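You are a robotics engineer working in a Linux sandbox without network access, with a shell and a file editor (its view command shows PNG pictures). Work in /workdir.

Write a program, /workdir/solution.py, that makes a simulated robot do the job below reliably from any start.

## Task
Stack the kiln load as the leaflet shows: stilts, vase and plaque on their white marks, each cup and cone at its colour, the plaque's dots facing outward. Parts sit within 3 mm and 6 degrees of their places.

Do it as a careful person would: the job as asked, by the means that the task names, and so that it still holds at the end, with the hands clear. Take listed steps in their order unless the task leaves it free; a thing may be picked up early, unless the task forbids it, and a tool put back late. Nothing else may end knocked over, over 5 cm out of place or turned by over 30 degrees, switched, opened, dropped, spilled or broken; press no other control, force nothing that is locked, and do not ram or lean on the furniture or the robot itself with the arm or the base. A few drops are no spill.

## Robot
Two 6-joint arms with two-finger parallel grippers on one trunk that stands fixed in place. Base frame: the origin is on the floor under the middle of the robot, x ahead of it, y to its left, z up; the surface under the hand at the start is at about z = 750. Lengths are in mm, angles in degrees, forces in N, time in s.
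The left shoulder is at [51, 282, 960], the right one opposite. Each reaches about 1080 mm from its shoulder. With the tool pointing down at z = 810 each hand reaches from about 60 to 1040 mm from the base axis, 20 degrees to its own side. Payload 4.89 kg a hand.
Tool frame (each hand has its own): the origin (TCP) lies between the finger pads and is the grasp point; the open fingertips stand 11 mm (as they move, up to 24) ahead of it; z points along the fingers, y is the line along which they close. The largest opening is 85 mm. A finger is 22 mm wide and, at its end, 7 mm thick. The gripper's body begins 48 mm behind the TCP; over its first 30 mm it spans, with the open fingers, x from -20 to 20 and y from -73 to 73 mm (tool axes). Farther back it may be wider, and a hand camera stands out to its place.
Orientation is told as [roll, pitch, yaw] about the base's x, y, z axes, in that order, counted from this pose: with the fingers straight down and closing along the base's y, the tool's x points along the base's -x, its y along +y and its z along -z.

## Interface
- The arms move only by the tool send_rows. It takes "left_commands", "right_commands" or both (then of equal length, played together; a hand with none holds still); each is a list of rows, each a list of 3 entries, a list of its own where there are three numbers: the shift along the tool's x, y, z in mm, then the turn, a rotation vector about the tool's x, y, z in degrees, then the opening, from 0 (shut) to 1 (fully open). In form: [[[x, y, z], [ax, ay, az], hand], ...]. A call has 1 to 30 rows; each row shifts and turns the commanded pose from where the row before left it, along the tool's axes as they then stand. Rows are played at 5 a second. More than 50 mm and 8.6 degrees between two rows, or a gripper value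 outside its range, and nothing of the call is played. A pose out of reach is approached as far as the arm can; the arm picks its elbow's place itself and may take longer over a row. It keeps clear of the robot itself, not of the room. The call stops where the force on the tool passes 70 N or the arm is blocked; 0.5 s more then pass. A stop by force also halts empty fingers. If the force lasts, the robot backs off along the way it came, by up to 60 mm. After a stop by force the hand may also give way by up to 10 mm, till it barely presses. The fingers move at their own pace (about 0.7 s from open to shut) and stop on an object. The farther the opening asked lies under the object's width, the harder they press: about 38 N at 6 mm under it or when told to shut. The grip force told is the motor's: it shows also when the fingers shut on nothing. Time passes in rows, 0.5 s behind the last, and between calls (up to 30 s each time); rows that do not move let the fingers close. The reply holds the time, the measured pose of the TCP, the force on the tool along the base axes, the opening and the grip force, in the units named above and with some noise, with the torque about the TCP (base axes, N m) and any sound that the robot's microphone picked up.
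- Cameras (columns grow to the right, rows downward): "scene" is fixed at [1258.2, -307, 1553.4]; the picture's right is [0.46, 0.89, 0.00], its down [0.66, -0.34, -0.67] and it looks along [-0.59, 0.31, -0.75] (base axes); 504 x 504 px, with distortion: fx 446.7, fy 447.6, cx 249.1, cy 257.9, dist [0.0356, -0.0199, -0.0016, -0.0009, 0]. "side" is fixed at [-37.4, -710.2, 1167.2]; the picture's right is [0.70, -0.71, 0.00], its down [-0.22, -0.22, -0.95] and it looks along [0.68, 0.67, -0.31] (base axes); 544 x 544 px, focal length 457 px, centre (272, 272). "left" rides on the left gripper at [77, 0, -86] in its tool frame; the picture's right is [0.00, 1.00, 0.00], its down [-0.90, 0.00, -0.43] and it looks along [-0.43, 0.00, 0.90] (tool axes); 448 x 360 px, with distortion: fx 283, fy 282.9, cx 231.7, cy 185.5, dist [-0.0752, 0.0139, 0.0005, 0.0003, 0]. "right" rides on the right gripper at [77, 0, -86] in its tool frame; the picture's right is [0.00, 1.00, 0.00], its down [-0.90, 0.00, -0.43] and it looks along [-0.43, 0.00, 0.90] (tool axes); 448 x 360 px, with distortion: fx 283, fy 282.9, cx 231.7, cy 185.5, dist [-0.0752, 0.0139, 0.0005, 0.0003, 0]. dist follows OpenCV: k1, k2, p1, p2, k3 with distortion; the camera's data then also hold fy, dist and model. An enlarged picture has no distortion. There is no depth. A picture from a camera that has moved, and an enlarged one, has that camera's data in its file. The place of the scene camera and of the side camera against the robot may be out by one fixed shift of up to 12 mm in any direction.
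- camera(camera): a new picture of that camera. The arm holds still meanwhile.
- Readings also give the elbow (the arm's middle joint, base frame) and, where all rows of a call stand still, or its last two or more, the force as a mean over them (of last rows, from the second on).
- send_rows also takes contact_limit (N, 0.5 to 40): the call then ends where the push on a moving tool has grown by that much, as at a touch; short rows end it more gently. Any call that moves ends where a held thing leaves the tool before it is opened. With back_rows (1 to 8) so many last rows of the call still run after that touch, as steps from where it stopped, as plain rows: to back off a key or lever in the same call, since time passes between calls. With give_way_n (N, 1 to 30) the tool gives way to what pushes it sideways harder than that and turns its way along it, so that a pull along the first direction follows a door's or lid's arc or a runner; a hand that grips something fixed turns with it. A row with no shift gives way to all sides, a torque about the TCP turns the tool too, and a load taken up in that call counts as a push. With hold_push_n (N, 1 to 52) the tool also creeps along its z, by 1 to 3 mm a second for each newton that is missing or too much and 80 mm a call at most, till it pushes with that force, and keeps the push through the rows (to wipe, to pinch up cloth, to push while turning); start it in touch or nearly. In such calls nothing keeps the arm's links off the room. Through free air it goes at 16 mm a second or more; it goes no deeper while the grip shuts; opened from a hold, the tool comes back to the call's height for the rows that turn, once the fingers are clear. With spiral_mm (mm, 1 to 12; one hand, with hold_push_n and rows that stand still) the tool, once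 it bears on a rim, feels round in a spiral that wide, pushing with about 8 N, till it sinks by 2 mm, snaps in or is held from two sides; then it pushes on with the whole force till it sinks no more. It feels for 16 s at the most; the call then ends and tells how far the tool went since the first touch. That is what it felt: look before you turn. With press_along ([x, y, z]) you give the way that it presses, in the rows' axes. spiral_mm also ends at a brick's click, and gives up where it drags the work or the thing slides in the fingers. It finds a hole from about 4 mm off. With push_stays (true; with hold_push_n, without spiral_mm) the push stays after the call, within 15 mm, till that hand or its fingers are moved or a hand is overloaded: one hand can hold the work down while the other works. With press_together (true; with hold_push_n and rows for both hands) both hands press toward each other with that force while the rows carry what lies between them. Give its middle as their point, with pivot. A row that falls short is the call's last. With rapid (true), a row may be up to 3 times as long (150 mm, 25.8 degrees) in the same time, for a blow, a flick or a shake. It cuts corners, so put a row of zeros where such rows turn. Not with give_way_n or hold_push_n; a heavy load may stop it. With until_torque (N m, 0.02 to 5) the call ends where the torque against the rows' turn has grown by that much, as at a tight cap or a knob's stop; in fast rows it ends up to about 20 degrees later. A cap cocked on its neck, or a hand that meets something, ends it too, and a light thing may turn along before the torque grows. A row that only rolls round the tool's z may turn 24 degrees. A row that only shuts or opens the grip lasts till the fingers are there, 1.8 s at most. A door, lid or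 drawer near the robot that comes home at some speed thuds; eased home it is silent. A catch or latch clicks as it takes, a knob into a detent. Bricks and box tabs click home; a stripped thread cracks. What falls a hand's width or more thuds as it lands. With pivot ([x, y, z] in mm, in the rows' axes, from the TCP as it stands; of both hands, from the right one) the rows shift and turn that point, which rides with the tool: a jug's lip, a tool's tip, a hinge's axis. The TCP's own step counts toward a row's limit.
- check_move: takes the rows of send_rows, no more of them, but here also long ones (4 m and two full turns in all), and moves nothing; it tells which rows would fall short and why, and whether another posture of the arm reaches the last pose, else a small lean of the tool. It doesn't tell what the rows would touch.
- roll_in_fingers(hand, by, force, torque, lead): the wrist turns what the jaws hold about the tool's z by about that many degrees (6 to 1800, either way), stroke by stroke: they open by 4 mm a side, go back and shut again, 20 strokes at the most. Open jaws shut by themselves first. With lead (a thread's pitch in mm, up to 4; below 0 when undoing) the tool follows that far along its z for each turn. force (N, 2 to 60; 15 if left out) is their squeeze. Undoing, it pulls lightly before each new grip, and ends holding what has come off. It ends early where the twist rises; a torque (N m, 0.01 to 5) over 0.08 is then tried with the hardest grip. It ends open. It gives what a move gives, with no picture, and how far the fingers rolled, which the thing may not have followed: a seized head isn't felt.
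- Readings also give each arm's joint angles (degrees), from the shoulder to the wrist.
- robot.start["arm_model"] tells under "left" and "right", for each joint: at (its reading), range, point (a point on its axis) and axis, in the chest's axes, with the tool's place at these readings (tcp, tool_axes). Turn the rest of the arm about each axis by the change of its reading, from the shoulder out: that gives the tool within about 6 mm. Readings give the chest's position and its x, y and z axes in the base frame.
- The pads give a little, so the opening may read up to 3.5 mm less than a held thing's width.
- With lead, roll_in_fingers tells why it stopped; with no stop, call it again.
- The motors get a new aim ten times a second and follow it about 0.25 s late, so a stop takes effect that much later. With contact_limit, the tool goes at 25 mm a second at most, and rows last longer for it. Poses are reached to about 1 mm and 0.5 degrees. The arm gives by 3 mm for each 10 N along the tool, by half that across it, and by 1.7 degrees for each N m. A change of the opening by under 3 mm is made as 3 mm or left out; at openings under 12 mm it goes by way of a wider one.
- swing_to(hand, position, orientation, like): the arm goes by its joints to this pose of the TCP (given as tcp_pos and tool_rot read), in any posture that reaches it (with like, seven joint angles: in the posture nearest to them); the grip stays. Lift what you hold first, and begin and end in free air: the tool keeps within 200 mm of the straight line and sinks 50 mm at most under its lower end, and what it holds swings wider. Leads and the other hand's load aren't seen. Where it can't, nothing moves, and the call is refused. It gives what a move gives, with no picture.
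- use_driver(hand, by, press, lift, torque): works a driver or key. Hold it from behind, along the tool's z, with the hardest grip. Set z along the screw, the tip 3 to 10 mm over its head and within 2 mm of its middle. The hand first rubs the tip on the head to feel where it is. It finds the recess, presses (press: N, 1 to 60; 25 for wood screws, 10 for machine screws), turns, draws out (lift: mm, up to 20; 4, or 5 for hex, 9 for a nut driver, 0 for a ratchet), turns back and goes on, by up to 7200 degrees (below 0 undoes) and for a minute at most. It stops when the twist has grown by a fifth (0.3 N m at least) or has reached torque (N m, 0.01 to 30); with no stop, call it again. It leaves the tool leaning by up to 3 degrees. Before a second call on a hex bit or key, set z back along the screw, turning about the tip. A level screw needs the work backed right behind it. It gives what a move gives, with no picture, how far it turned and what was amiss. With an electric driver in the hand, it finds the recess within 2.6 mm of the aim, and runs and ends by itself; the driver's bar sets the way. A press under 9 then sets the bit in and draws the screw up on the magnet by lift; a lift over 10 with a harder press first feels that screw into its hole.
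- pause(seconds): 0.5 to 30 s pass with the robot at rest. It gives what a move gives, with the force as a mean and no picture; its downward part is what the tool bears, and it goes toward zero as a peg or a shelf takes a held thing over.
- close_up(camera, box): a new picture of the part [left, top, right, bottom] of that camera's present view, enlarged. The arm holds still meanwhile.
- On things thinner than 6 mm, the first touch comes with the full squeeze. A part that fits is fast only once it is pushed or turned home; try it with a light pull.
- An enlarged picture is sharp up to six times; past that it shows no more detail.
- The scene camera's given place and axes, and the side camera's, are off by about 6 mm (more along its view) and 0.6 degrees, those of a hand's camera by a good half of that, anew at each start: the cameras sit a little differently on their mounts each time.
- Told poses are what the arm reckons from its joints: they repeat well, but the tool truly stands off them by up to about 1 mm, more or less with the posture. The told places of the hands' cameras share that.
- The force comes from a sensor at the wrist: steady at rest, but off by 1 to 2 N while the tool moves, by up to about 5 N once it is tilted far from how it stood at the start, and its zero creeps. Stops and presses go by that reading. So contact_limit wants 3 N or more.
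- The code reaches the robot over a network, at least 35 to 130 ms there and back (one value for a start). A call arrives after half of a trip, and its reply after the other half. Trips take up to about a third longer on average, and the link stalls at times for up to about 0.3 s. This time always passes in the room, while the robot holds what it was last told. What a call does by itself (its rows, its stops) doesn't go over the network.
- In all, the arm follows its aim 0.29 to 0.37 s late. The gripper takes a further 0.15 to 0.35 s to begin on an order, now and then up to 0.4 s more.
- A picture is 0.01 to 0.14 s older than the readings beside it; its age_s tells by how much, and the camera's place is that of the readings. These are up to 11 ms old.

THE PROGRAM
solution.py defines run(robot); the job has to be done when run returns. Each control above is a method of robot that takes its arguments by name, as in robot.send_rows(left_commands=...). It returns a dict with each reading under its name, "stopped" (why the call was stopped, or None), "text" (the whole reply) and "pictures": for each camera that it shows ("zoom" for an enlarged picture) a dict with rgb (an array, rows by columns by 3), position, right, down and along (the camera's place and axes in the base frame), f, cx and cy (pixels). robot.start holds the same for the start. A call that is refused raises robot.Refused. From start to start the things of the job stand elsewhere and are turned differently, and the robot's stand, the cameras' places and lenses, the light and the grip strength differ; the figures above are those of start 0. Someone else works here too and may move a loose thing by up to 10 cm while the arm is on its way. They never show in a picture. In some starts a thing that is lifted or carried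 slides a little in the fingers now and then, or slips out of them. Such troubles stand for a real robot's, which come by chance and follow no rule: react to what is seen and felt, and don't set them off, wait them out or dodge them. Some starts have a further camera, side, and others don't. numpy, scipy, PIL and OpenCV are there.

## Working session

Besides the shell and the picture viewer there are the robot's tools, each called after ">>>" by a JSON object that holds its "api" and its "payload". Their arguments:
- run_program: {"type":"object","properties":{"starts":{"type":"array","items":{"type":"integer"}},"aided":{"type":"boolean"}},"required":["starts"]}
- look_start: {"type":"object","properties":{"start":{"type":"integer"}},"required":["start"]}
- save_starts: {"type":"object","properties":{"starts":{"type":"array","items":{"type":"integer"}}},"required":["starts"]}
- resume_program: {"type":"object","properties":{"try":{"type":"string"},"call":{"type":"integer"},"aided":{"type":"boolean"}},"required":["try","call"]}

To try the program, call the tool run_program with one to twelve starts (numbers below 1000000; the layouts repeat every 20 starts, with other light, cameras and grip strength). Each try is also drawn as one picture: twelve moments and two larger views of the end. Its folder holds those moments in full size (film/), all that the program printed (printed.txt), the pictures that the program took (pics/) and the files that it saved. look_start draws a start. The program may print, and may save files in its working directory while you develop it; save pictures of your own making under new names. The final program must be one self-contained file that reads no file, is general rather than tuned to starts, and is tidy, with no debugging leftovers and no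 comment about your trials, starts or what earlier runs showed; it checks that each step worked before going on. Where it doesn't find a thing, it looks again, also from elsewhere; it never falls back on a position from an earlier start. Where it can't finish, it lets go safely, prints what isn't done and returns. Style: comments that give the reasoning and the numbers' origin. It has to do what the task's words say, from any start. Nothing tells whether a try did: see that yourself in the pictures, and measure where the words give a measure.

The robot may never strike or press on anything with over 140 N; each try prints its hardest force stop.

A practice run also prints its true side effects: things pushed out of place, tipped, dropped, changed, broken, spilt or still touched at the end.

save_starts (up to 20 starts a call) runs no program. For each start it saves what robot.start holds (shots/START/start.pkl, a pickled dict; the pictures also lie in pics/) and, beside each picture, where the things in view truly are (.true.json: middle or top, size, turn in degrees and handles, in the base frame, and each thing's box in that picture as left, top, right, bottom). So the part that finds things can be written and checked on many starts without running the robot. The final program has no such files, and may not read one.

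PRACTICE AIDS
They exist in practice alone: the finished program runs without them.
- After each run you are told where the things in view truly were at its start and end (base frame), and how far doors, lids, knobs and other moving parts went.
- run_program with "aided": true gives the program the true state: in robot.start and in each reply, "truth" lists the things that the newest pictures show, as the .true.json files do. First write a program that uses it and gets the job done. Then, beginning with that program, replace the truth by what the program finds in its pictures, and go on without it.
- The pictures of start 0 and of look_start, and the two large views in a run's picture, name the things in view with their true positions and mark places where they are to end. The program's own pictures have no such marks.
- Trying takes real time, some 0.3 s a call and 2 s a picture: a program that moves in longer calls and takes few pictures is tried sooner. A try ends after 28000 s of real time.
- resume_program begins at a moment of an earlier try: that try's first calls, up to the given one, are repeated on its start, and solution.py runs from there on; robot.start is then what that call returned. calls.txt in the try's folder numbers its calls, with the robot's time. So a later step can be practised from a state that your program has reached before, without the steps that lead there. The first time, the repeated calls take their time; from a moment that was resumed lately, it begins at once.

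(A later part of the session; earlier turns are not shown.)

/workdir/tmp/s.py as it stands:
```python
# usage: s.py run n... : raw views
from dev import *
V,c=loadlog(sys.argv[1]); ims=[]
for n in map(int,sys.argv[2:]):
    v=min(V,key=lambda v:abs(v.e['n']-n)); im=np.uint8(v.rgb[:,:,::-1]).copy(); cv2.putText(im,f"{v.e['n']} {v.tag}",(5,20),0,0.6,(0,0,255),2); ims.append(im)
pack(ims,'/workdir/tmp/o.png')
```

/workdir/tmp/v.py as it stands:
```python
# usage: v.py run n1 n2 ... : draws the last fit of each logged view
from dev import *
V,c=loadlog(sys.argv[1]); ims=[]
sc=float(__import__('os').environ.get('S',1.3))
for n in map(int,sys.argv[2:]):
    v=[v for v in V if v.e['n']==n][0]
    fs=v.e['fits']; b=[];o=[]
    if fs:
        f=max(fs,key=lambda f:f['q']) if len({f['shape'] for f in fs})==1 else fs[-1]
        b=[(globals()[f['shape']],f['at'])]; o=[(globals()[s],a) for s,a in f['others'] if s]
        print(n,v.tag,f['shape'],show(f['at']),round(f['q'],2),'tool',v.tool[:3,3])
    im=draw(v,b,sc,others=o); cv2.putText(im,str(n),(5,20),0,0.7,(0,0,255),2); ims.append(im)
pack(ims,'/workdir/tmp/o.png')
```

>>> {"api": "run_program", "payload": {"starts": [4,9,11,14,15,16,17,18,19], "aided": true}}

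```text
start 4: the program ran to its end; ended at 847 s after 442 calls; force stops 0; side effects: none; picture: runs/023_start4/film.png
truly, at the start (base frame, mm): tall kiln prop middle [756.0, -78.0, 801.0], turned 163.0 degrees; tall kiln prop middle [404.0, 146.0, 801.0], turned 180.0 degrees; tall kiln prop middle [455.0, 108.0, 801.0], turned 119.0 degrees; short kiln prop middle [557.0, -162.0, 793.0], turned 56.0 degrees; short kiln prop middle [534.0, 0.0, 793.0], turned 82.0 degrees; short kiln prop middle [402.0, 15.0, 793.0], turned 33.0 degrees; kiln stilt middle [620.0, 176.0, 759.0], turned 141.0 degrees; unfired pink cup middle [462.0, 336.0, 773.0], turned -52.0 degrees; kiln stilt middle [547.0, 217.0, 759.0], turned -179.0 degrees; unfired blue cup middle [640.0, 404.0, 773.0], turned 107.0 degrees; kiln shelf middle [780.0, 261.0, 776.0], turned -91.0 degrees; kiln cover middle [759.0, -277.0, 776.0], turned -93.0 degrees; unfired green vase middle [466.0, -396.0, 776.0], turned -138.0 degrees; cone plaque middle [640.0, -205.0, 758.0], turned -105.0 degrees; yellow witness cone middle [531.0, -450.0, 777.0], turned 69.0 degrees; pink witness cone middle [567.0, -312.0, 781.0], turned -89.0 degrees
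truly, at the end (base frame, mm): tall kiln prop middle [701.0, 1.0, 820.0], turned 148.0 degrees; tall kiln prop middle [601.0, -79.0, 820.0], turned 149.0 degrees; tall kiln prop middle [600.0, 80.0, 820.0], turned 119.0 degrees; short kiln prop middle [601.0, -80.0, 907.0], turned 86.0 degrees; short kiln prop middle [702.0, 1.0, 907.0], turned 68.0 degrees; short kiln prop middle [600.0, 80.0, 907.0], turned 19.0 degrees; kiln stilt middle [650.0, 43.0, 779.0], turned 150.0 degrees; unfired pink cup middle [651.0, 42.0, 811.0], turned -67.0 degrees; kiln stilt middle [650.0, -43.0, 779.0], turned 150.0 degrees; unfired blue cup middle [651.0, -43.0, 811.0], turned 76.0 degrees; kiln shelf middle [650.0, 0.0, 859.0], turned -90.0 degrees; kiln cover middle [650.0, 0.0, 938.0], turned -90.0 degrees; unfired green vase middle [682.0, 68.0, 890.0], turned -93.0 degrees; cone plaque middle [604.0, 0.0, 872.0], turned -89.0 degrees; yellow witness cone middle [601.0, 27.0, 897.0], turned 150.0 degrees; pink witness cone middle [601.0, -2.0, 897.0], turned 151.0 degrees
placed 17

start 9: the program ran to its end; ended at 931 s after 504 calls; force stops 0; side effects: none; picture: runs/023_start9/film.png
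truly, at the start (base frame, mm): tall kiln prop middle [757.0, 407.0, 801.0], turned -107.0 degrees; tall kiln prop middle [893.0, 29.0, 801.0], turned 22.0 degrees; tall kiln prop middle [524.0, 304.0, 801.0], turned -143.0 degrees; short kiln prop middle [780.0, -444.0, 793.0], turned 103.0 degrees; short kiln prop middle [559.0, -193.0, 793.0], turned -41.0 degrees; short kiln prop middle [615.0, -14.0, 793.0], turned 66.0 degrees; kiln stilt middle [738.0, 153.0, 759.0], turned -25.0 degrees; unfired pink cup middle [660.0, 212.0, 773.0], turned -177.0 degrees; kiln stilt middle [748.0, 246.0, 759.0], turned -101.0 degrees; unfired blue cup middle [741.0, 336.0, 773.0], turned 59.0 degrees; kiln shelf middle [874.0, 271.0, 776.0], turned -85.0 degrees; kiln cover middle [866.0, -231.0, 776.0], turned -94.0 degrees; unfired green vase middle [620.0, -407.0, 776.0], turned -166.0 degrees; cone plaque middle [642.0, -178.0, 758.0], turned 157.0 degrees; yellow witness cone middle [869.0, -401.0, 777.0], turned 151.0 degrees; pink witness cone middle [660.0, -277.0, 777.0], turned -3.0 degrees
truly, at the end (base frame, mm): tall kiln prop middle [701.0, -79.0, 820.0], turned -107.0 degrees; tall kiln prop middle [802.0, 0.0, 820.0], turned 22.0 degrees; tall kiln prop middle [701.0, 80.0, 820.0], turned -158.0 degrees; short kiln prop middle [700.0, -80.0, 907.0], turned 148.0 degrees; short kiln prop middle [701.0, 80.0, 907.0], turned 19.0 degrees; short kiln prop middle [802.0, 1.0, 907.0], turned 80.0 degrees; kiln stilt middle [750.0, 43.0, 779.0], turned 30.0 degrees; unfired pink cup middle [751.0, 43.0, 811.0], turned 168.0 degrees; kiln stilt middle [751.0, -43.0, 779.0], turned 150.0 degrees; unfired blue cup middle [751.0, -43.0, 811.0], turned -2.0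 degrees; kiln shelf middle [750.0, 0.0, 859.0], turned -90.0 degrees; kiln cover middle [751.0, 0.0, 938.0], turned -90.0 degrees; unfired green vase middle [782.0, 68.0, 890.0], turned -12.0 degrees; cone plaque middle [704.0, 0.0, 872.0], turned -90.0 degrees; yellow witness cone middle [700.0, 28.0, 897.0], turned 150.0 degrees; pink witness cone middle [700.0, 2.0, 897.0], turned 30.0 degrees
placed 17

start 11: the program ran to its end; ended at 1135 s after 624 calls; force stops 0; side effects: none; picture: runs/023_start11/film.png
truly, at the start (base frame, mm): tall kiln prop middle [633.0, 36.0, 801.0], turned 103.0 degrees; tall kiln prop middle [529.0, 72.0, 801.0], turned 124.0 degrees; tall kiln prop middle [892.0, 17.0, 801.0], turned -22.0 degrees; short kiln prop middle [589.0, 107.0, 793.0], turned 36.0 degrees; short kiln prop middle [573.0, -62.0, 793.0], turned -58.0 degrees; short kiln prop middle [653.0, -375.0, 793.0], turned 80.0 degrees; kiln stilt middle [754.0, 169.0, 759.0], turned 84.0 degrees; unfired pink cup middle [567.0, 365.0, 773.0], turned -108.0 degrees; kiln stilt middle [663.0, 221.0, 759.0], turned 117.0 degrees; unfired blue cup middle [763.0, 329.0, 773.0], turned 25.0 degrees; kiln shelf middle [883.0, 219.0, 776.0], turned -90.0 degrees; kiln cover middle [860.0, -263.0, 776.0], turned -103.0 degrees; unfired green vase middle [570.0, -277.0, 776.0], turned 161.0 degrees; cone plaque middle [596.0, -144.0, 758.0], turned -61.0 degrees; yellow witness cone middle [846.0, -434.0, 777.0], turned 22.0 degrees; pink witness cone middle [692.0, -195.0, 777.0], turned 82.0 degrees
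truly, at the end (base frame, mm): tall kiln prop middle [701.0, 80.0, 820.0], turned 103.0 degrees; tall kiln prop middle [700.0, -80.0, 820.0], turned 109.0 degrees; tall kiln prop middle [802.0, 0.0, 820.0], turned -6.0 degrees; short kiln prop middle [700.0, 81.0, 907.0], turned 9.0 degrees; short kiln prop middle [802.0, 0.0, 907.0], turned -43.0 degrees; short kiln prop middle [700.0, -80.0, 907.0], turned 125.0 degrees; kiln stilt middle [750.0, 43.0, 779.0], turned 30.0 degrees; unfired pink cup middle [751.0, 43.0, 811.0], turned 150.0 degrees; kiln stilt middle [750.0, -43.0, 779.0], turned 30.0 degrees; unfired blue cup middle [752.0, -43.0, 811.0], turned -5.0 degrees; kiln shelf middle [750.0, 0.0, 859.0], turned -90.0 degrees; kiln cover middle [750.0, 0.0, 938.0], turned -90.0 degrees; unfired green vase middle [782.0, 68.0, 890.0], turned 161.0 degrees; cone plaque middle [704.0, -1.0, 872.0], turned -89.0 degrees; yellow witness cone middle [701.0, 31.0, 897.0], turned 30.0 degrees; pink witness cone middle [701.0, -3.0, 897.0], turned 151.0 degrees
placed 17

start 14: the program ran to its end; ended at 851 s after 464 calls; force stops 0; side effects: none; picture: runs/023_start14/film.png
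truly, at the start (base frame, mm): tall kiln prop middle [907.0, 82.0, 801.0], turned -10.0 degrees; tall kiln prop middle [617.0, 48.0, 801.0], turned -42.0 degrees; tall kiln prop middle [627.0, 270.0, 801.0], turned -179.0 degrees; short kiln prop middle [589.0, -27.0, 793.0], turned -68.0 degrees; short kiln prop middle [688.0, -477.0, 793.0], turned -114.0 degrees; short kiln prop middle [904.0, -432.0, 793.0], turned -153.0 degrees; kiln stilt middle [753.0, 151.0, 759.0], turned 54.0 degrees; unfired pink cup middle [602.0, 427.0, 773.0], turned -119.0 degrees; kiln stilt middle [696.0, 251.0, 759.0], turned 36.0 degrees; unfired blue cup middle [828.0, 402.0, 773.0], turned 8.0 degrees; kiln shelf middle [926.0, 249.0, 776.0], turned -91.0 degrees; kiln cover middle [907.0, -241.0, 776.0], turned -91.0 degrees; unfired green vase middle [635.0, -412.0, 776.0], turned 26.0 degrees; cone plaque middle [673.0, -203.0, 758.0], turned 94.0 degrees; yellow witness cone middle [883.0, -387.0, 777.0], turned 124.0 degrees; pink witness cone middle [676.0, -285.0, 777.0], turned 134.0 degrees
truly, at the end (base frame, mm): tall kiln prop middle [852.0, 0.0, 820.0], turned -10.0 degrees; tall kiln prop middle [750.0, 80.0, 820.0], turned -42.0 degrees; tall kiln prop middle [750.0, -80.0, 820.0], turned -164.0 degrees; short kiln prop middle [852.0, 0.0, 907.0], turned -68.0 degrees; short kiln prop middle [750.0, -80.0, 907.0], turned -55.0 degrees; short kiln prop middle [751.0, 81.0, 907.0], turned -93.0 degrees; kiln stilt middle [800.0, 43.0, 779.0], turned 30.0 degrees; unfired pink cup middle [801.0, 43.0, 811.0], turned -164.0 degrees; kiln stilt middle [800.0, -43.0, 779.0], turned 30.0 degrees; unfired blue cup middle [801.0, -43.0, 811.0], turned -45.0 degrees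; kiln shelf middle [801.0, 0.0, 859.0], turned -90.0 degrees; kiln cover middle [800.0, 0.0, 938.0], turned -90.0 degrees; unfired green vase middle [833.0, 67.0, 890.0], turned 71.0 degrees; cone plaque middle [755.0, 0.0, 872.0], turned -90.0 degrees; yellow witness cone middle [752.0, 28.0, 897.0], turned 150.0 degrees; pink witness cone middle [756.0, 1.0, 897.0], turned -90.0 degrees
placed 17

start 15: the program ran to its end; ended at 686 s after 373 calls; force stops 3, the hardest at 70 N; side effects: none; picture: runs/023_start15/film.png
truly, at the start (base frame, mm): tall kiln prop middle [813.0, -65.0, 801.0], turned -104.0 degrees; tall kiln prop middle [433.0, 195.0, 801.0], turned -38.0 degrees; tall kiln prop middle [572.0, 108.0, 801.0], turned -37.0 degrees; short kiln prop middle [650.0, -144.0, 793.0], turned 111.0 degrees; short kiln prop middle [597.0, -121.0, 793.0], turned -177.0 degrees; short kiln prop middle [543.0, 171.0, 793.0], turned -119.0 degrees; kiln stilt middle [684.0, 163.0, 759.0], turned 152.0 degrees; unfired pink cup middle [419.0, 392.0, 773.0], turned -40.0 degrees; kiln stilt middle [668.0, 263.0, 759.0], turned 64.0 degrees; unfired blue cup middle [582.0, 281.0, 773.0], turned -129.0 degrees; kiln shelf middle [807.0, 242.0, 776.0], turned -87.0 degrees; kiln cover middle [810.0, -226.0, 776.0], turned -87.0 degrees; unfired green vase middle [487.0, -293.0, 776.0], turned 132.0 degrees; cone plaque middle [542.0, -179.0, 758.0], turned -178.0 degrees; yellow witness cone middle [787.0, -421.0, 777.0], turned -10.0 degrees; pink witness cone middle [632.0, -295.0, 777.0], turned 58.0 degrees
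truly, at the end (base frame, mm): tall kiln prop middle [751.0, 0.0, 820.0], turned -119.0 degrees; tall kiln prop middle [650.0, -80.0, 820.0], turned -68.0 degrees; tall kiln prop middle [650.0, 80.0, 820.0], turned -37.0 degrees; short kiln prop middle [650.0, -144.0, 793.0], turned 111.0 degrees; short kiln prop middle [597.0, -121.0, 793.0], turned -177.0 degrees; short kiln prop middle [543.0, 171.0, 793.0], turned -119.0 degrees; kiln stilt middle [700.0, 43.0, 779.0], turned 150.0 degrees; unfired pink cup middle [701.0, 43.0, 811.0], turned -71.0 degrees; kiln stilt middle [700.0, -43.0, 779.0], turned 30.0 degrees; unfired blue cup middle [701.0, -44.0, 811.0], turned -159.0 degrees; kiln shelf middle [700.0, 0.0, 859.0], turned -90.0 degrees; kiln cover middle [810.0, -226.0, 776.0], turned -87.0 degrees; unfired green vase middle [487.0, -293.0, 776.0], turned 132.0 degrees; cone plaque middle [542.0, -179.0, 758.0], turned -178.0 degrees; yellow witness cone middle [787.0, -421.0, 777.0], turned -10.0 degrees; pink witness cone middle [632.0, -295.0, 777.0], turned 58.0 degrees
placed 8

start 16: the program ran to its end; ended at 806 s after 484 calls; force stops 0; side effects: none; picture: runs/023_start16/film.png
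truly, at the start (base frame, mm): tall kiln prop middle [667.0, 359.0, 801.0], turned 86.0 degrees; tall kiln prop middle [608.0, 160.0, 801.0], turned 13.0 degrees; tall kiln prop middle [828.0, 312.0, 801.0], turned -119.0 degrees; short kiln prop middle [550.0, -72.0, 793.0], turned 83.0 degrees; short kiln prop middle [941.0, -48.0, 793.0], turned -125.0 degrees; short kiln prop middle [627.0, -25.0, 793.0], turned -115.0 degrees; kiln stilt middle [824.0, 140.0, 759.0], turned 90.0 degrees; unfired pink cup middle [604.0, 430.0, 773.0], turned -136.0 degrees; kiln stilt middle [732.0, 165.0, 759.0], turned 120.0 degrees; unfired blue cup middle [724.0, 345.0, 773.0], turned 179.0 degrees; kiln shelf middle [936.0, 258.0, 776.0], turned -91.0 degrees; kiln cover middle [905.0, -235.0, 776.0], turned -90.0 degrees; unfired green vase middle [637.0, -413.0, 776.0], turned 93.0 degrees; cone plaque middle [683.0, -173.0, 758.0], turned -56.0 degrees; yellow witness cone middle [803.0, -336.0, 777.0], turned -111.0 degrees; pink witness cone middle [787.0, -194.0, 781.0], turned -94.0 degrees
truly, at the end (base frame, mm): tall kiln prop middle [750.0, -80.0, 820.0], turned 101.0 degrees; tall kiln prop middle [853.0, 0.0, 820.0], turned 28.0 degrees; tall kiln prop middle [750.0, 79.0, 820.0], turned -134.0 degrees; short kiln prop middle [550.0, -72.0, 793.0], turned 83.0 degrees; short kiln prop middle [941.0, -48.0, 793.0], turned -125.0 degrees; short kiln prop middle [627.0, -25.0, 793.0], turned -115.0 degrees; kiln stilt middle [801.0, 43.0, 779.0], turned 30.0 degrees; unfired pink cup middle [801.0, 43.0, 811.0], turned 164.0 degrees; kiln stilt middle [800.0, -43.0, 779.0], turned 151.0 degrees; unfired blue cup middle [801.0, -44.0, 811.0], turned 149.0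 degrees; kiln shelf middle [936.0, 258.0, 776.0], turned -91.0 degrees; kiln cover middle [905.0, -235.0, 776.0], turned -90.0 degrees; unfired green vase middle [637.0, -413.0, 776.0], turned 93.0 degrees; cone plaque middle [683.0, -173.0, 758.0], turned -56.0 degrees; yellow witness cone middle [803.0, -336.0, 777.0], turned -111.0 degrees; pink witness cone middle [787.0, -194.0, 781.0], turned -94.0 degrees
placed 7

start 17: the program ran to its end; ended at 820 s after 444 calls; force stops 0; side effects: none; picture: runs/023_start17/film.png
truly, at the start (base frame, mm): tall kiln prop middle [568.0, -82.0, 801.0], turned -80.0 degrees; tall kiln prop middle [564.0, 20.0, 801.0], turned 49.0 degrees; tall kiln prop middle [554.0, 294.0, 801.0], turned -18.0 degrees; short kiln prop middle [469.0, 84.0, 793.0], turned -93.0 degrees; short kiln prop middle [511.0, -116.0, 793.0], turned -29.0 degrees; short kiln prop middle [601.0, -446.0, 793.0], turned -157.0 degrees; kiln stilt middle [574.0, 155.0, 759.0], turned -62.0 degrees; unfired pink cup middle [547.0, 429.0, 773.0], turned 33.0 degrees; kiln stilt middle [628.0, 286.0, 759.0], turned -164.0 degrees; unfired blue cup middle [651.0, 411.0, 773.0], turned 161.0 degrees; kiln shelf middle [807.0, 238.0, 776.0], turned -86.0 degrees; kiln cover middle [816.0, -242.0, 776.0], turned -92.0 degrees; unfired green vase middle [564.0, -305.0, 776.0], turned -120.0 degrees; cone plaque middle [604.0, -176.0, 758.0], turned 90.0 degrees; yellow witness cone middle [792.0, -374.0, 777.0], turned -79.0 degrees; pink witness cone middle [518.0, -206.0, 777.0], turned -89.0 degrees
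truly, at the end (base frame, mm): tall kiln prop middle [650.0, 80.0, 820.0], turned -65.0 degrees; tall kiln prop middle [752.0, 1.0, 820.0], turned 64.0 degrees; tall kiln prop middle [650.0, -80.0, 820.0], turned -3.0 degrees; short kiln prop middle [650.0, 80.0, 907.0], turned -123.0 degrees; short kiln prop middle [753.0, 1.0, 907.0], turned -14.0 degrees; short kiln prop middle [651.0, -81.0, 907.0], turned -97.0 degrees; kiln stilt middle [700.0, 43.0, 779.0], turned -90.0 degrees; unfired pink cup middle [702.0, 43.0, 811.0], turned -27.0 degrees; kiln stilt middle [700.0, -44.0, 779.0], turned 150.0 degrees; unfired blue cup middle [700.0, -43.0, 811.0], turned 161.0 degrees; kiln shelf middle [700.0, 0.0, 859.0], turned -90.0 degrees; kiln cover middle [701.0, 0.0, 938.0], turned -90.0 degrees; unfired green vase middle [733.0, 67.0, 890.0], turned -75.0 degrees; cone plaque middle [656.0, 0.0, 872.0], turned -90.0 degrees; yellow witness cone middle [653.0, 32.0, 897.0], turned 30.0 degrees; pink witness cone middle [653.0, -2.0, 897.0], turned 150.0 degrees
placed 17

start 18: the program ran to its end; ended at 826 s after 450 calls; force stops 0; side effects: none; picture: runs/023_start18/film.png
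truly, at the start (base frame, mm): tall kiln prop middle [851.0, 371.0, 801.0], turned -153.0 degrees; tall kiln prop middle [605.0, -126.0, 801.0], turned -33.0 degrees; tall kiln prop middle [590.0, 142.0, 801.0], turned 32.0 degrees; short kiln prop middle [600.0, -49.0, 793.0], turned 35.0 degrees; short kiln prop middle [593.0, 26.0, 793.0], turned 14.0 degrees; short kiln prop middle [721.0, -465.0, 793.0], turned -1.0 degrees; kiln stilt middle [708.0, 171.0, 759.0], turned 157.0 degrees; unfired pink cup middle [604.0, 312.0, 773.0], turned 140.0 degrees; kiln stilt middle [622.0, 209.0, 759.0], turned 79.0 degrees; unfired blue cup middle [722.0, 364.0, 773.0], turned 107.0 degrees; kiln shelf middle [842.0, 231.0, 776.0], turned -89.0 degrees; kiln cover middle [850.0, -226.0, 776.0], turned -96.0 degrees; unfired green vase middle [655.0, -437.0, 776.0], turned -68.0 degrees; cone plaque middle [635.0, -215.0, 758.0], turned -124.0 degrees; yellow witness cone middle [799.0, -426.0, 777.0], turned 119.0 degrees; pink witness cone middle [730.0, -312.0, 781.0], turned -95.0 degrees
truly, at the end (base frame, mm): tall kiln prop middle [700.0, -80.0, 821.0], turned -138.0 degrees; tall kiln prop middle [803.0, 1.0, 820.0], turned -3.0 degrees; tall kiln prop middle [700.0, 80.0, 820.0], turned 32.0 degrees; short kiln prop middle [802.0, 0.0, 907.0], turned 51.0 degrees; short kiln prop middle [700.0, 79.0, 907.0], turned 30.0 degrees; short kiln prop middle [700.0, -80.0, 907.0], turned 59.0 degrees; kiln stilt middle [750.0, 43.0, 779.0], turned 150.0 degrees; unfired pink cup middle [751.0, 43.0, 811.0], turned 125.0 degrees; kiln stilt middle [750.0, -43.0, 779.0], turned 30.0 degrees; unfired blue cup middle [751.0, -44.0, 811.0], turned 76.0 degrees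; kiln shelf middle [750.0, 0.0, 859.0], turned -90.0 degrees; kiln cover middle [750.0, 0.0, 938.0], turned -90.0 degrees; unfired green vase middle [782.0, 67.0, 890.0], turned 22.0 degrees; cone plaque middle [704.0, -1.0, 872.0], turned -89.0 degrees; yellow witness cone middle [700.0, 27.0, 897.0], turned 149.0 degrees; pink witness cone middle [701.0, -3.0, 897.0], turned 150.0 degrees
placed 17

start 19: the program ran to its end; ended at 1451 s after 670 calls; force stops 0; side effects: none; picture: runs/023_start19/film.png
truly, at the start (base frame, mm): tall kiln prop middle [965.0, 74.0, 801.0], turned 104.0 degrees; tall kiln prop middle [685.0, 19.0, 801.0], turned -57.0 degrees; tall kiln prop middle [666.0, 130.0, 801.0], turned -140.0 degrees; short kiln prop middle [534.0, -56.0, 793.0], turned -53.0 degrees; short kiln prop middle [971.0, -59.0, 793.0], turned -33.0 degrees; short kiln prop middle [659.0, -64.0, 793.0], turned 95.0 degrees; kiln stilt middle [739.0, 178.0, 759.0], turned -16.0 degrees; unfired pink cup middle [620.0, 304.0, 773.0], turned 10.0 degrees; kiln stilt middle [697.0, 256.0, 759.0], turned 85.0 degrees; unfired blue cup middle [712.0, 398.0, 773.0], turned -173.0 degrees; kiln shelf middle [899.0, 232.0, 776.0], turned -87.0 degrees; kiln cover middle [917.0, -262.0, 776.0], turned -81.0 degrees; unfired green vase middle [624.0, -399.0, 776.0], turned -139.0 degrees; cone plaque middle [767.0, -175.0, 758.0], turned -71.0 degrees; yellow witness cone middle [720.0, -409.0, 777.0], turned 33.0 degrees; pink witness cone middle [663.0, -233.0, 777.0], turned -118.0 degrees
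truly, at the end (base frame, mm): tall kiln prop middle [965.0, 74.0, 801.0], turned 104.0 degrees; tall kiln prop middle [852.0, 0.0, 820.0], turned -42.0 degrees; tall kiln prop middle [751.0, 80.0, 820.0], turned -141.0 degrees; short kiln prop middle [534.0, -56.0, 793.0], turned -53.0 degrees; short kiln prop middle [971.0, -59.0, 793.0], turned -33.0 degrees; short kiln prop middle [659.0, -64.0, 793.0], turned 95.0 degrees; kiln stilt middle [800.0, 43.0, 779.0], turned -90.0 degrees; unfired pink cup middle [801.0, 42.0, 811.0], turned -5.0 degrees; kiln stilt middle [800.0, -43.0, 779.0], turned 30.0 degrees; unfired blue cup middle [801.0, -44.0, 811.0], turned 157.0 degrees; kiln shelf middle [899.0, 232.0, 776.0], turned -87.0 degrees; kiln cover middle [917.0, -262.0, 776.0], turned -81.0 degrees; unfired green vase middle [624.0, -399.0, 776.0], turned -139.0 degrees; cone plaque middle [767.0, -175.0, 758.0], turned -71.0 degrees; yellow witness cone middle [720.0, -409.0, 777.0], turned 33.0 degrees; pink witness cone middle [663.0, -233.0, 777.0], turned -118.0 degrees
placed 6
```

```bash
cd /workdir; python3 tmp/sum.py 023 130
```

```text
== 023_start4 [442 847] cpu 70.827754597 worst tall 1.5mm, plaque 1deg OK
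   stilt | [75 160] measured stilt q=0.04 moved [ 2.9 1.1 0. 0. 0. -11.7]
   stilt | [75 160] TROUBLE Looking again, because the stilt is not where it was.
   stilt | [114 232] NOTE studied stilt q=0.77 like 0.92 middle [618.1 252.7 758.5] lean 0
   tall prop | [222 438] gripped q=0.46 opening 28.1 force [ 0.7 0. -0.1] moved [-0.4 0.7 0. 0. 0. 0. ]
== 023_start9 [504 931] cpu 81.54800738200001 worst tall 1.5mm, tall 0deg OK
   stilt | [60 118] REPLY send_rows stopped in row 6 (left hand): the held thing left the tool; the commanded pose is now the measured one {"
   stilt | [60 118] TROUBLE Looking again, because the left arm was stopped: stopped in row 6 (left hand): the held thing left the tool; the 
   stilt | [93 174] NOTE studied stilt q=0.78 like 0.89 middle [740.7 152.1 759.2] lean 0
   vase | [268 503] gripped q=0.52 opening 40.3 force [ 0. -0.1 0.5] moved [-0.7 0.4 0. 0. 0. 0. ]
   vase | [269 505] REPLY send_rows stopped in row 7 (right hand): the held thing left the tool; the commanded pose is now the measured one 
   vase | [269 505] TROUBLE Looking again, because the right arm was stopped: stopped in row 7 (right hand): the held thing left the tool; t
   vase | [308 569] NOTE studied vase q=0.58 like 0.91 middle [ 655.7 -329.9 770.1] lean 87
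   vase | [314 586] gripped q=0.45 opening 40.9 force [-0.7 1. -2.5] moved [-0.3 -0. 0.9 0. 0. 0. ]
   vase | [314 586] NOTE sets aside vase to [420. -20. 750.] lean 0
== 023_start11 [624 1135] cpu 104.856161379 worst blue cup 2.0mm, plaque 1deg OK
   stilt | [72 135] measured stilt q=0.04 moved [-3. -2.3 0. 0. 0. 10.1]
   stilt | [72 135] TROUBLE Looking again, because the stilt is not where it was.
   stilt | [110 203] NOTE studied stilt q=0.82 like 0.87 middle [749.2 224.2 759. ] lean 0
   pink cup | [142 269] REPLY send_rows stopped in row 7 (left hand): the held thing left the tool; the commanded pose is now the measured one {
   pink cup | [142 269] TROUBLE Looking again, because the left arm was stopped: stopped in row 7 (left hand): the held thing left the tool; the
   pink cup | [181 332] NOTE studied pink cup q=0.69 like 0.99 middle [553.2 423.4 773.4] lean 89
   pink cup | [183 342] measured pink cup q=0.47 moved [ 0.7 0. -0.9 0. -0.2 -0. ]
   pink cup | [187 348] gripped q=0.36 opening 49.1 force [ 0. -0.2 0.4] moved [ 0.2 -0. 0.1 0. 0. 0. ]
   pink cup | [187 348] NOTE sets aside pink cup to [ 460. -116.4 776.3] lean 90
   pink cup | [190 356] in hand q=0.62 rival 0.74 open 49.1 change [ 0. -0.2 -0.9 0.1 8.2 0. ]
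   pink cup | [190 356] NOTE rival [-2.1 -0.2 2.6 -0. 0.7 0. ]
   pink cup | [194 366] down touched True off [-0.1 -2.9 -0.5 -0.3 -0.3 0.1] force [-0.6 -0.5 0.7]
   pink cup | [199 373] down touched False off [-0.3 -2.6 -0.4 -0.3 0. -0.1] force [-0.7 0.2 3.4]
   pink cup | [204 380] down touched True off [ 0.8 -2.3 0.3 0.1 0.1 0.3] force [-0.4 -0.1 0.9]
   pink cup | [209 387] down touched False off [ 0.2 -2.9 -1.4 -0.3 -0.5 -0. ] force [-0.4 0.1 3. ]
   pink cup | [214 394] down touched False off [-2.2 -2.2 -0.1 0.2 -0. 0. ] force [-0.6 -0.3 2.4]
   pink cup | [219 401] down touched False off [-0.3 -2.6 1. -0. 0. 0.1] force [-0.4 0.5 2.9]
   pink cup | [220 403] TROUBLE Looking again, because the pink cup does not go down onto its seat.
   pink cup | [261 479] NOTE studied pink cup q=0.67 like 0.98 middle [559.7 277.8 774.1] lean 90
   pink cup | [263 490] measured pink cup q=0.48 moved [-0.3 0. 0.8 0. 0.1 -0. ]
   pink cup | [267 496] gripped q=0.41 opening 49.6 force [ 0.9 1.6 -0.4] moved [-0.3 0. 1. 0. 0. 0. ]
   pink cup | [267 496] NOTE sets aside pink cup to [560. 280. 750.] lean 0
   pink cup | [269 501] in hand q=0.52 rival 0.76 open 49.6 change [ 0. -0.3 1.8 -0.3 1.5 -0. ]
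   pink cup | [269 501] NOTE rival [-3.6 0. 0.4 -0.2 1.7 -0. ]
   pink cup | [277 511] measured pink cup q=0.43 moved [0.1 0.8 0. 0. 0. 0. ]
   pink cup | [277 511] TROUBLE Looking again, because the pink cup is not where it was.
   pink cup | [315 578] NOTE studied pink cup q=0.83 like 0.89 middle [559.6 279.7 773. ] lean 0
   pink cup | [323 597] NOTE rival [-0.7 0.1 0.6 -0. -0.2 -0. ]
   plaque | [468 859] in hand q=0.86 rival 0.87 open 29.9 change [-0. 0. 3.3 -0.2 -0.1 -0.3]
== 023_start14 [464 851] cpu 72.754220736 worst pink wit 1.9mm, tall 0deg OK
   blue cup | [116 215] measured blue cup q=0.08 moved [-4.9 -3.6 0. 0. 0. 0. ]
   blue cup | [116 215] TROUBLE Looking again, because the blue cup is not where it was.
   blue cup | [154 278] NOTE studied blue cup q=0.70 like 0.75 middle [884.7 424.7 773.2] lean 1
   vase | [268 500] gripped q=0.52 opening 40.8 force [ 0. 1. -0.7] moved [-1.4 1. 0. 0. 0. 0. ]
   vase | [270 505] in hand q=0.53 rival 0.58 open 40.8 change [ 0. -0. 0. -0. 0.2 -0. ]
   vase | [272 507] in hand q=0.52 rival 0.59 open 40.8 change [ 0. 0. 0. -0. 0. 0.]
   plaque | [303 559] inspected vase q=0.79 off 2.5 spin 0.0 [2.2 1.3]
== 023_start15 [373 686] cpu 45.900978997 worst yellow 487.8mm, plaque 88deg BAD(8) short:131mm/0 short:132mm/0 short:181mm/0 cover:299mm/3 vase:451mm/0
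   tall prop | [146 282] gripped q=0.47 opening 27.5 force [ 0.7 -0.1 -0.3] moved [0.1 0.6 0. 0. 0. 0. ]
   tall prop | [164 314] gripped q=0.51 opening 28.1 force [ 1.1 -1.4 0.3] moved [0.5 0.4 0. 0. 0. 0. ]
   vase | [226 440] NOTE fell short [ 3.8 2.6 -148.8 -0. -0.2 -0.2] [ 484.4 -287.7 997.3]
   vase | [226 440] TROUBLE Looking again, because the left arm fell short of a pose.
   vase | [259 497] REPLY send_rows stopped in row 20 (left hand): the force on the tool passed its limit at 70 N (the readings are from aft
   vase | [259 497] TROUBLE Looking again, because the left arm was stopped: stopped in row 20 (left hand): the force on the tool passed its
   vase | [260 502] NOTE fell short [ 10. -4.1 -12.7 -0.8 0.4 -1. ] [ 421.3 380.3 1124.3]
   vase | [260 502] TROUBLE Looking again, because the left arm fell short of a pose.
   vase | [274 521] NOTE fell short [ 0. -9.1 7. -4.2 0.1 0.6] [ 428.8 -389.1 1103.1]
   vase | [274 521] TROUBLE Looking again, because the right arm fell short of a pose.
   vase | [308 578] NOTE fell short [ 6.4 -0.1 -147.6 0.3 0.1 0.4] [ 480.6 -287.8 996.1]
   vase | [308 578] TROUBLE Looking again, because the left arm fell short of a pose.
   vase | [309 580] REPLY send_rows stopped in row 9 (right hand): the force on the tool passed its limit at 70 N (the readings are from aft
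   vase | [309 580] TROUBLE Looking again, because the left arm was stopped: stopped in row 9 (right hand): the force on the tool passed its
   vase | [323 602] NOTE fell short [ 3.5 4.8 -18.4 -3.9 -2.8 -2.1] [ 429.8 -375.2 1128.7]
   vase | [323 602] TROUBLE Looking again, because the right arm fell short of a pose.
   vase | [357 659] NOTE fell short [ 5.7 1.2 -148.3 0.1 -0.2 0.1] [ 482. -287.4 996.8]
   vase | [357 659] TROUBLE Looking again, because the left arm fell short of a pose.
   vase | [358 661] REPLY send_rows stopped in row 9 (right hand): the force on the tool passed its limit at 70 N (the readings are from aft
   vase | [358 661] TROUBLE Looking again, because the left arm was stopped: stopped in row 9 (right hand): the force on the tool passed its
   vase | [372 683] NOTE fell short [ 3.6 5.2 -18.5 -3.6 -3. -2. ] [ 429.7 -374.8 1128.8]
   vase | [372 683] TROUBLE Looking again, because the right arm fell short of a pose.
== 023_start16 [484 806] cpu 51.853307244 worst vase 531.4mm, plaque 34deg BAD(9) short:230mm/0 short:152mm/0 short:176mm/0 shelf:303mm/1 cover:304mm/0
   shelf | [195 360] TROUBLE Looking again, because no hand has room to take the shelf.
   shelf | [227 410] TROUBLE Looking again, because no hand has room to take the shelf.
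   shelf | [259 459] TROUBLE Looking again, because no hand has room to take the shelf.
   shelf | [291 507] TROUBLE Looking again, because no hand has room to take the shelf.
   shelf | [323 557] TROUBLE Looking again, because no hand has room to take the shelf.
   shelf | [355 607] TROUBLE Looking again, because no hand has room to take the shelf.
   shelf | [387 654] TROUBLE Looking again, because no hand has room to take the shelf.
   shelf | [419 704] TROUBLE Looking again, because no hand has room to take the shelf.
   shelf | [451 754] TROUBLE Looking again, because no hand has room to take the shelf.
   shelf | [483 801] TROUBLE Looking again, because no hand has room to take the shelf.
== 023_start17 [444 820] cpu 65.90747112 worst yellow 2.2mm, tall 0deg OK
   green cone | [344 641] inspected plaque q=0.89 off 4.2 spin 3.0 [ 2.1 -3.6]
   plaque | [361 669] rests off 2.1 spin 0.1 [1.8 1. ]
   plaque | [367 683] inspected plaque q=0.89 off 2.0 spin 0.0 [1.8 0.7]
   short prop | [426 787] inspected plaque q=0.90 off 2.0 spin 0.0 [1.9 0.7]
   cover | [434 801] in hand q=0.89 rival 0.93 open 22.8 change [ 0.6 -0. 5.7 0.2 -1.9 -0.2]
== 023_start18 [450 826] cpu 70.59676846 worst tall 1.5mm, plaque 1deg OK
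   stilt | [76 152] measured stilt q=0.07 moved [ 1.4 -8. 0. 0. 0. 29.3]
   stilt | [76 152] TROUBLE Looking again, because the stilt is not where it was.
   stilt | [114 220] NOTE studied stilt q=0.88 like 0.86 middle [531.3 202.9 758.7] lean 0
   vase | [270 516] gripped q=0.43 opening 40.8 force [-0.2 1.4 1. ] moved [0. 0.7 0. 0. 0. 0. ]
== 023_start19 [670 1451] cpu 204.677127742 worst vase 523.8mm, pink wit 28deg BAD(10) tall:136mm/0 short:245mm/0 short:175mm/0 short:147mm/0 shelf:266mm/3
    | [58 128] NOTE studied tall prop q=0.34 like 0.21 middle [1022.6 -136.4 772.4] lean 94
    | [65 150] NOTE studied tall prop q=0.80 like 0.20 middle [965.2 74.3 800.1] lean 0
    | [71 167] NOTE studied tall prop q=0.28 like 0.23 middle [708.2 392.1 797.8] lean 157
   tall prop | [193 390] TROUBLE Looking again, because the tall prop was not found.
   tall prop | [231 460] NOTE studied tall prop q=0.81 like 0.20 middle [965.2 74.4 799.9] lean 0
   tall prop | [238 482] NOTE studied tall prop q=0.26 like 0.15 middle [ 349.3 -532.4 761.5] lean 91
   tall prop | [244 500] NOTE studied tall prop q=0.40 like 0.14 middle [1031.9 -91. 759.9] lean 86
   tall prop | [250 516] NOTE studied tall prop q=0.39 like 0.30 middle [1031.7 -172.9 765.2] lean 87
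   tall prop | [250 516] TROUBLE Looking again, because the tall prop was not found.
   tall prop | [289 590] NOTE studied tall prop q=0.42 like 0.36 middle [1036.9 415.5 761. ] lean 87
   tall prop | [295 605] NOTE studied tall prop q=0.80 like 0.21 middle [965.3 74.5 800.1] lean 0
   tall prop | [302 629] NOTE studied tall prop q=0.41 like 0.18 middle [1042.8 -127.1 795.5] lean 160
   tall prop | [302 629] TROUBLE Looking again, because the tall prop was not found.
   tall prop | [340 698] NOTE studied tall prop q=0.24 like -0.03 middle [1014.2 -614.3 828.8] lean 20
   tall prop | [346 716] NOTE studied tall prop q=0.20 like 0.11 middle [ 943. -614.5 768.1] lean 89
   tall prop | [353 737] NOTE studied tall prop q=0.22 like 0.19 middle [957.1 73.7 795.7] lean 15
   tall prop | [353 737] TROUBLE Looking again, because the tall prop was not found.
   tall prop | [391 812] NOTE studied tall prop q=0.26 like 0.10 middle [949.9 75.2 797. ] lean 19
   tall prop | [398 835] NOTE studied tall prop q=0.38 like 0.16 middle [1031.8 -90.8 760.2] lean 85
   tall prop | [404 854] NOTE studied tall prop q=0.30 like 0.01 middle [ 365.5 -565.5 834. ] lean 163
   tall prop | [410 871] NOTE studied tall prop q=0.35 like 0.30 middle [1029.2 -239.7 768.6] lean 88
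   tall prop | [410 871] TROUBLE Looking again, because the tall prop was not found.
   tall prop | [449 945] NOTE studied tall prop q=0.40 like 0.36 middle [1034.2 416. 760.2] lean 89
   tall prop | [455 960] NOTE studied tall prop q=0.26 like 0.16 middle [961.8 81. 841.3] lean 10
   tall prop | [462 983] NOTE studied tall prop q=0.38 like 0.15 middle [1045.1 -129.4 798.9] lean 17
   tall prop | [469 1006] NOTE studied tall prop q=0.29 like 0.15 middle [1013.7 93.9 803.1] lean 28
   tall prop | [469 1006] TROUBLE Looking again, because the tall prop was not found.
   tall prop | [507 1080] NOTE studied tall prop q=0.19 like 0.16 middle [982.4 55.3 840.2] lean 31
   tall prop | [514 1102] NOTE studied tall prop q=0.26 like 0.17 middle [813.9 -48.6 814.2] lean 159
   tall prop | [514 1102] TROUBLE Looking again, because the tall prop was not found.
   tall prop | [553 1178] NOTE studied tall prop q=0.82 like 0.19 middle [965.1 74.5 800. ] lean 0
   tall prop | [560 1200] NOTE studied tall prop q=0.29 like -0.01 middle [ 366. -562.9 832.3] lean 162
   tall prop | [566 1218] NOTE studied tall prop q=0.38 like 0.12 middle [1031.9 -91.4 759.7] lean 88
   tall prop | [572 1233] NOTE studied tall prop q=0.39 like 0.36 middle [1031.5 -240.7 765.7] lean 80
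   tall prop | [572 1233] TROUBLE Looking again, because the tall prop was not found.
   tall prop | [611 1310] NOTE studied tall prop q=0.79 like 0.21 middle [965.5 74.5 799.5] lean 0
   tall prop | [617 1324] NOTE studied tall prop q=0.41 like 0.36 middle [1037.3 415.9 759.1] lean 90
   tall prop | [624 1347] NOTE studied tall prop q=0.40 like 0.19 middle [1045.4 -127. 800.8] lean 20
   tall prop | [631 1370] NOTE studied tall prop q=0.32 like 0.10 middle [1011.5 98. 807.5] lean 26
   tall prop | [631 1370] TROUBLE Looking again, because the tall prop was not found.
   tall prop | [669 1442] NOTE studied tall prop q=0.79 like 0.20 middle [965.2 74.5 800.1] lean 0
   tall prop | [669 1442] TROUBLE Looking again, because the tall prop was not found.
```

```bash
cd /workdir; awk -F'[][ ]' '$2>=278 && $2<=345' runs/023_start17/log.txt | grep -v "in hand\|base q" | cut -c1-130; echo; awk -F'[][ ]' '$2>=262 && $2<=304' runs/023_start14/log.txt | cut -c1-130; grep "found \(shelf\|cover\)" runs/023_start16/log.txt;  cd tmp; S=1 python3 v.py 023_start11 183 269 277; cp o.png o1.png; python3 s.py 023_start19 61 63 65; python3 - <<'E'
import cv2,numpy as np
a=cv2.imread('o1.png');b=cv2.imread('o.png');w=min(a.shape[1],b.shape[1]);cv2.imwrite('o.png',np.vstack([a[:,:w],b[:,:w]]))
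E
```

```text
[278 530]       TRUE yellow witness cone [650.0, 30.0, 926.0] yaw 30.0 tilt 0
[281 532]       TRUE yellow witness cone [651.0, 31.0, 912.0] yaw 30.0 tilt 1
[282 535]       TRUE yellow witness cone [651.0, 31.0, 897.0] yaw 30.0 tilt 0
[282 535]    down touched True off [-0.6 -0.5 -0.2  0.1 -0.2  0.2] force [-0.8  1.2  0.7]
[286 540]    measured yellow cone q=0.97 moved [-0.   0.1  0.   0.   0.  -0.1]
[286 540]    rests off 0.1 spin 0.1 [-0.1 -0.1]
[286 540] pink cone
[286 540]    plan right cost 10.1 lean 10 to 10 open 30
[288 544]    measured pink cone q=0.96 moved [1.4 0.2 0.  0.  0.  3. ]
[292 550]    gripped q=0.97 opening 14.0 force [0.3 1.6 0.2] moved [ 0.6  0.2 -0.  -0.   0.   0.2]
[293 556]       TRUE pink witness cone [651.0, -2.0, 987.0] yaw 150.0 tilt 0
[295 560]       TRUE pink witness cone [650.0, -3.0, 926.0] yaw 150.0 tilt 0
[298 563]       TRUE pink witness cone [651.0, -2.0, 913.0] yaw 150.0 tilt 0
[299 566]       TRUE pink witness cone [651.0, -2.0, 897.0] yaw 150.0 tilt 0
[299 566]    down touched True off [-0.2  0.3 -1.5  0.1  0.1 -0.1] force [-0.3  0.9  0.7]
[303 571]    measured pink cone q=0.95 moved [-0.9  0.   0.   0.   0.   0.2]
[303 571]    rests off 0.9 spin 0.2 [-0.   0.9]
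[303 571] green cone
[303 571]    plan right cost 8.9 lean 10 to 10 open 30
[305 576]    measured green cone q=0.89 moved [ 0.6  0.4  0.   0.   0.  -2.6]
[309 582]    gripped q=0.98 opening 14.3 force [-1.   0.5  0.2] moved [ 0.2 -0.7  0.  -0.  -0.  -2.1]
[316 597]    down touched False off [-0.2 -0.8 -1.5 -0.2  0.   0.1] force [-0.6  0.4  4.4]
[322 606]    down touched False off [ 0.1 -0.4 -1.4 -0.1 -0.2 -0.1] force [-1.4  0.7  5.2]
[328 614]       TRUE cone plaque [656.0, -4.0, 872.0] yaw -87.0 tilt 0
[328 614]       TRUE yellow witness cone [652.0, 28.0, 897.0] yaw 32.0 tilt 0
[328 614]       TRUE pink witness cone [653.0, -6.0, 897.0] yaw 153.0 tilt 0
[328 614]    down touched False off [-1.1 -0.9 -1.3 -0.1  0.1 -0. ] force [-1.3 -0.1  3.6]
[334 623]    down touched True off [ 0.3 -1.1 -1.4  0.4  0.  -0.2] force [-0.7  1.1  1.8]
[338 628]    measured green cone q=0.94 moved [-0.7  0.7  0.   0.   0.  -0.5]
[338 628]    rests off 1.0 spin 0.5 [ 0.3 -1. ]
[344 641]    inspected shelf q=0.86 moved [0.2 0.2]
[344 641]    inspected vase q=0.77 off 0.6 spin 0.0 [ 0.5 -0.3]
[344 641]    inspected plaque q=0.89 off 4.2 spin 3.0 [ 2.1 -3.6]
[344 641]    inspected yellow cone q=0.88 off 0.3 spin 0.5 [ 0.3 -0.1]
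[344 641]    inspected pink cone q=0.87 off 0.6 spin 0.2 [-0.4  0.4]
[344 641]    inspected green cone q=0.93 off 0.3 spin 1.2 [-0.3 -0.2]
[344 641] plaque
[344 641]    plan right cost 21.0 lean 0 to 0 open 44

[262 488]    inspected shelf q=0.89 moved [-0.3 -0.1]
[262 488] vase
[262 488]    plan right cost 5.3 lean 20 to 20 open 56
[264 493]    measured vase q=0.72 moved [-0.8  0.9  0.   0.   0.   0. ]
[268 500]    gripped q=0.52 opening 40.8 force [ 0.   1.  -0.7] moved [-1.4  1.   0.   0.   0.   0. ]
[269 505]       TRUE unfired green vase [836.0, 68.0, 932.0] yaw 71.0 tilt 0
[270 505]    in hand q=0.53 rival 0.58 open 40.8 change [ 0.  -0.   0.  -0.   0.2 -0. ]
[271 507]       TRUE unfired green vase [835.0, 69.0, 909.0] yaw 72.0 tilt 0
[272 507]    in hand q=0.52 rival 0.59 open 40.8 change [ 0.  0.  0. -0.  0.  0.]
[273 507]    base q=0.88 moved [ 0.7 -0.6  0.   0.   0.   0. ]
[274 510]       TRUE unfired green vase [835.0, 69.0, 896.0] yaw 72.0 tilt 0
[275 512]       TRUE unfired green vase [835.0, 69.0, 890.0] yaw 72.0 tilt 0
[275 512]    down touched True off [ 0.9  0.4 -0.1  0.  -0.1  0.2] force [0.4 0.4 0.3]
[279 516]    measured vase q=0.76 moved [ 2.4 -0.5  0.   0.   0.   0. ]
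[279 516]    rests off 1.6 spin 0.0 [1.4 0.7]
[279 516] plaque
[279 516]    plan right cost 2.8 lean 0 to 0 open 44
[281 522]    measured plaque q=0.92 moved [ 1.  -0.7  0.   0.   0.  -0.1]
[285 527]    gripped q=0.86 opening 29.9 force [-0.1 -0.7 -0.2] moved [ 0.1 -0.7  0.   0.  -0.   0.4]
[286 534]       TRUE cone plaque [754.0, 1.0, 913.0] yaw -90.0 tilt 0
[288 535]    in hand q=0.84 rival 0.85 open 29.9 change [0.  0.  0.2 0.1 0.1 0. ]
[289 537]       TRUE cone plaque [755.0, 2.0, 890.0] yaw -90.0 tilt 0
[290 537]    in hand q=0.86 rival 0.86 open 29.9 change [ 0.  -0.   0.  -0.2 -0.  -0. ]
[291 537]    base q=0.82 moved [ 0.9  0.3  0.   0.   0.  -0.1]
[292 540]       TRUE cone plaque [756.0, 0.0, 877.0] yaw -90.0 tilt 0
[293 542]       TRUE cone plaque [755.0, 0.0, 872.0] yaw -90.0 tilt 0
[293 542]    down touched True off [-0.3  0.2  0.3 -0.4  0.1  0.1] force [ 0.8 -0.5  1. ]
[297 546]    measured plaque q=0.87 moved [-0.   0.8  0.   0.   0.   0.1]
[297 546]    rests off 1.3 spin 0.0 [ 1.  -0.7]
[303 559]    inspected shelf q=0.86 moved [ 0.2 -0.3]
[303 559]    inspected vase q=0.79 off 2.5 spin 0.0 [2.2 1.3]
[303 559]    inspected plaque q=0.86 off 0.8 spin 0.0 [ 0.8 -0.1]
[303 559] vase
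[303 559]    plan left cost 2.7 lean 10 to 10 open 56
[51 87] found shelf 0.82 at [935. 256. 772.]
[51 87] found cover 0.75 at [ 904. -236.  772.]
183 measure CUP (558.92,399.51,775.96|-164.9 lean 89.2) 0.47 tool [556.24 413.41 843.95]
269 look_in_hand CUP (562.54,280.87,768.51|90.3 lean 1.8) 0.76 tool [551.53 280.64 804.31]
277 measure CUP (559.22,280.06,750.00|90.0 lean 0.0) 0.43 tool [525.41 280.47 831.77]
```

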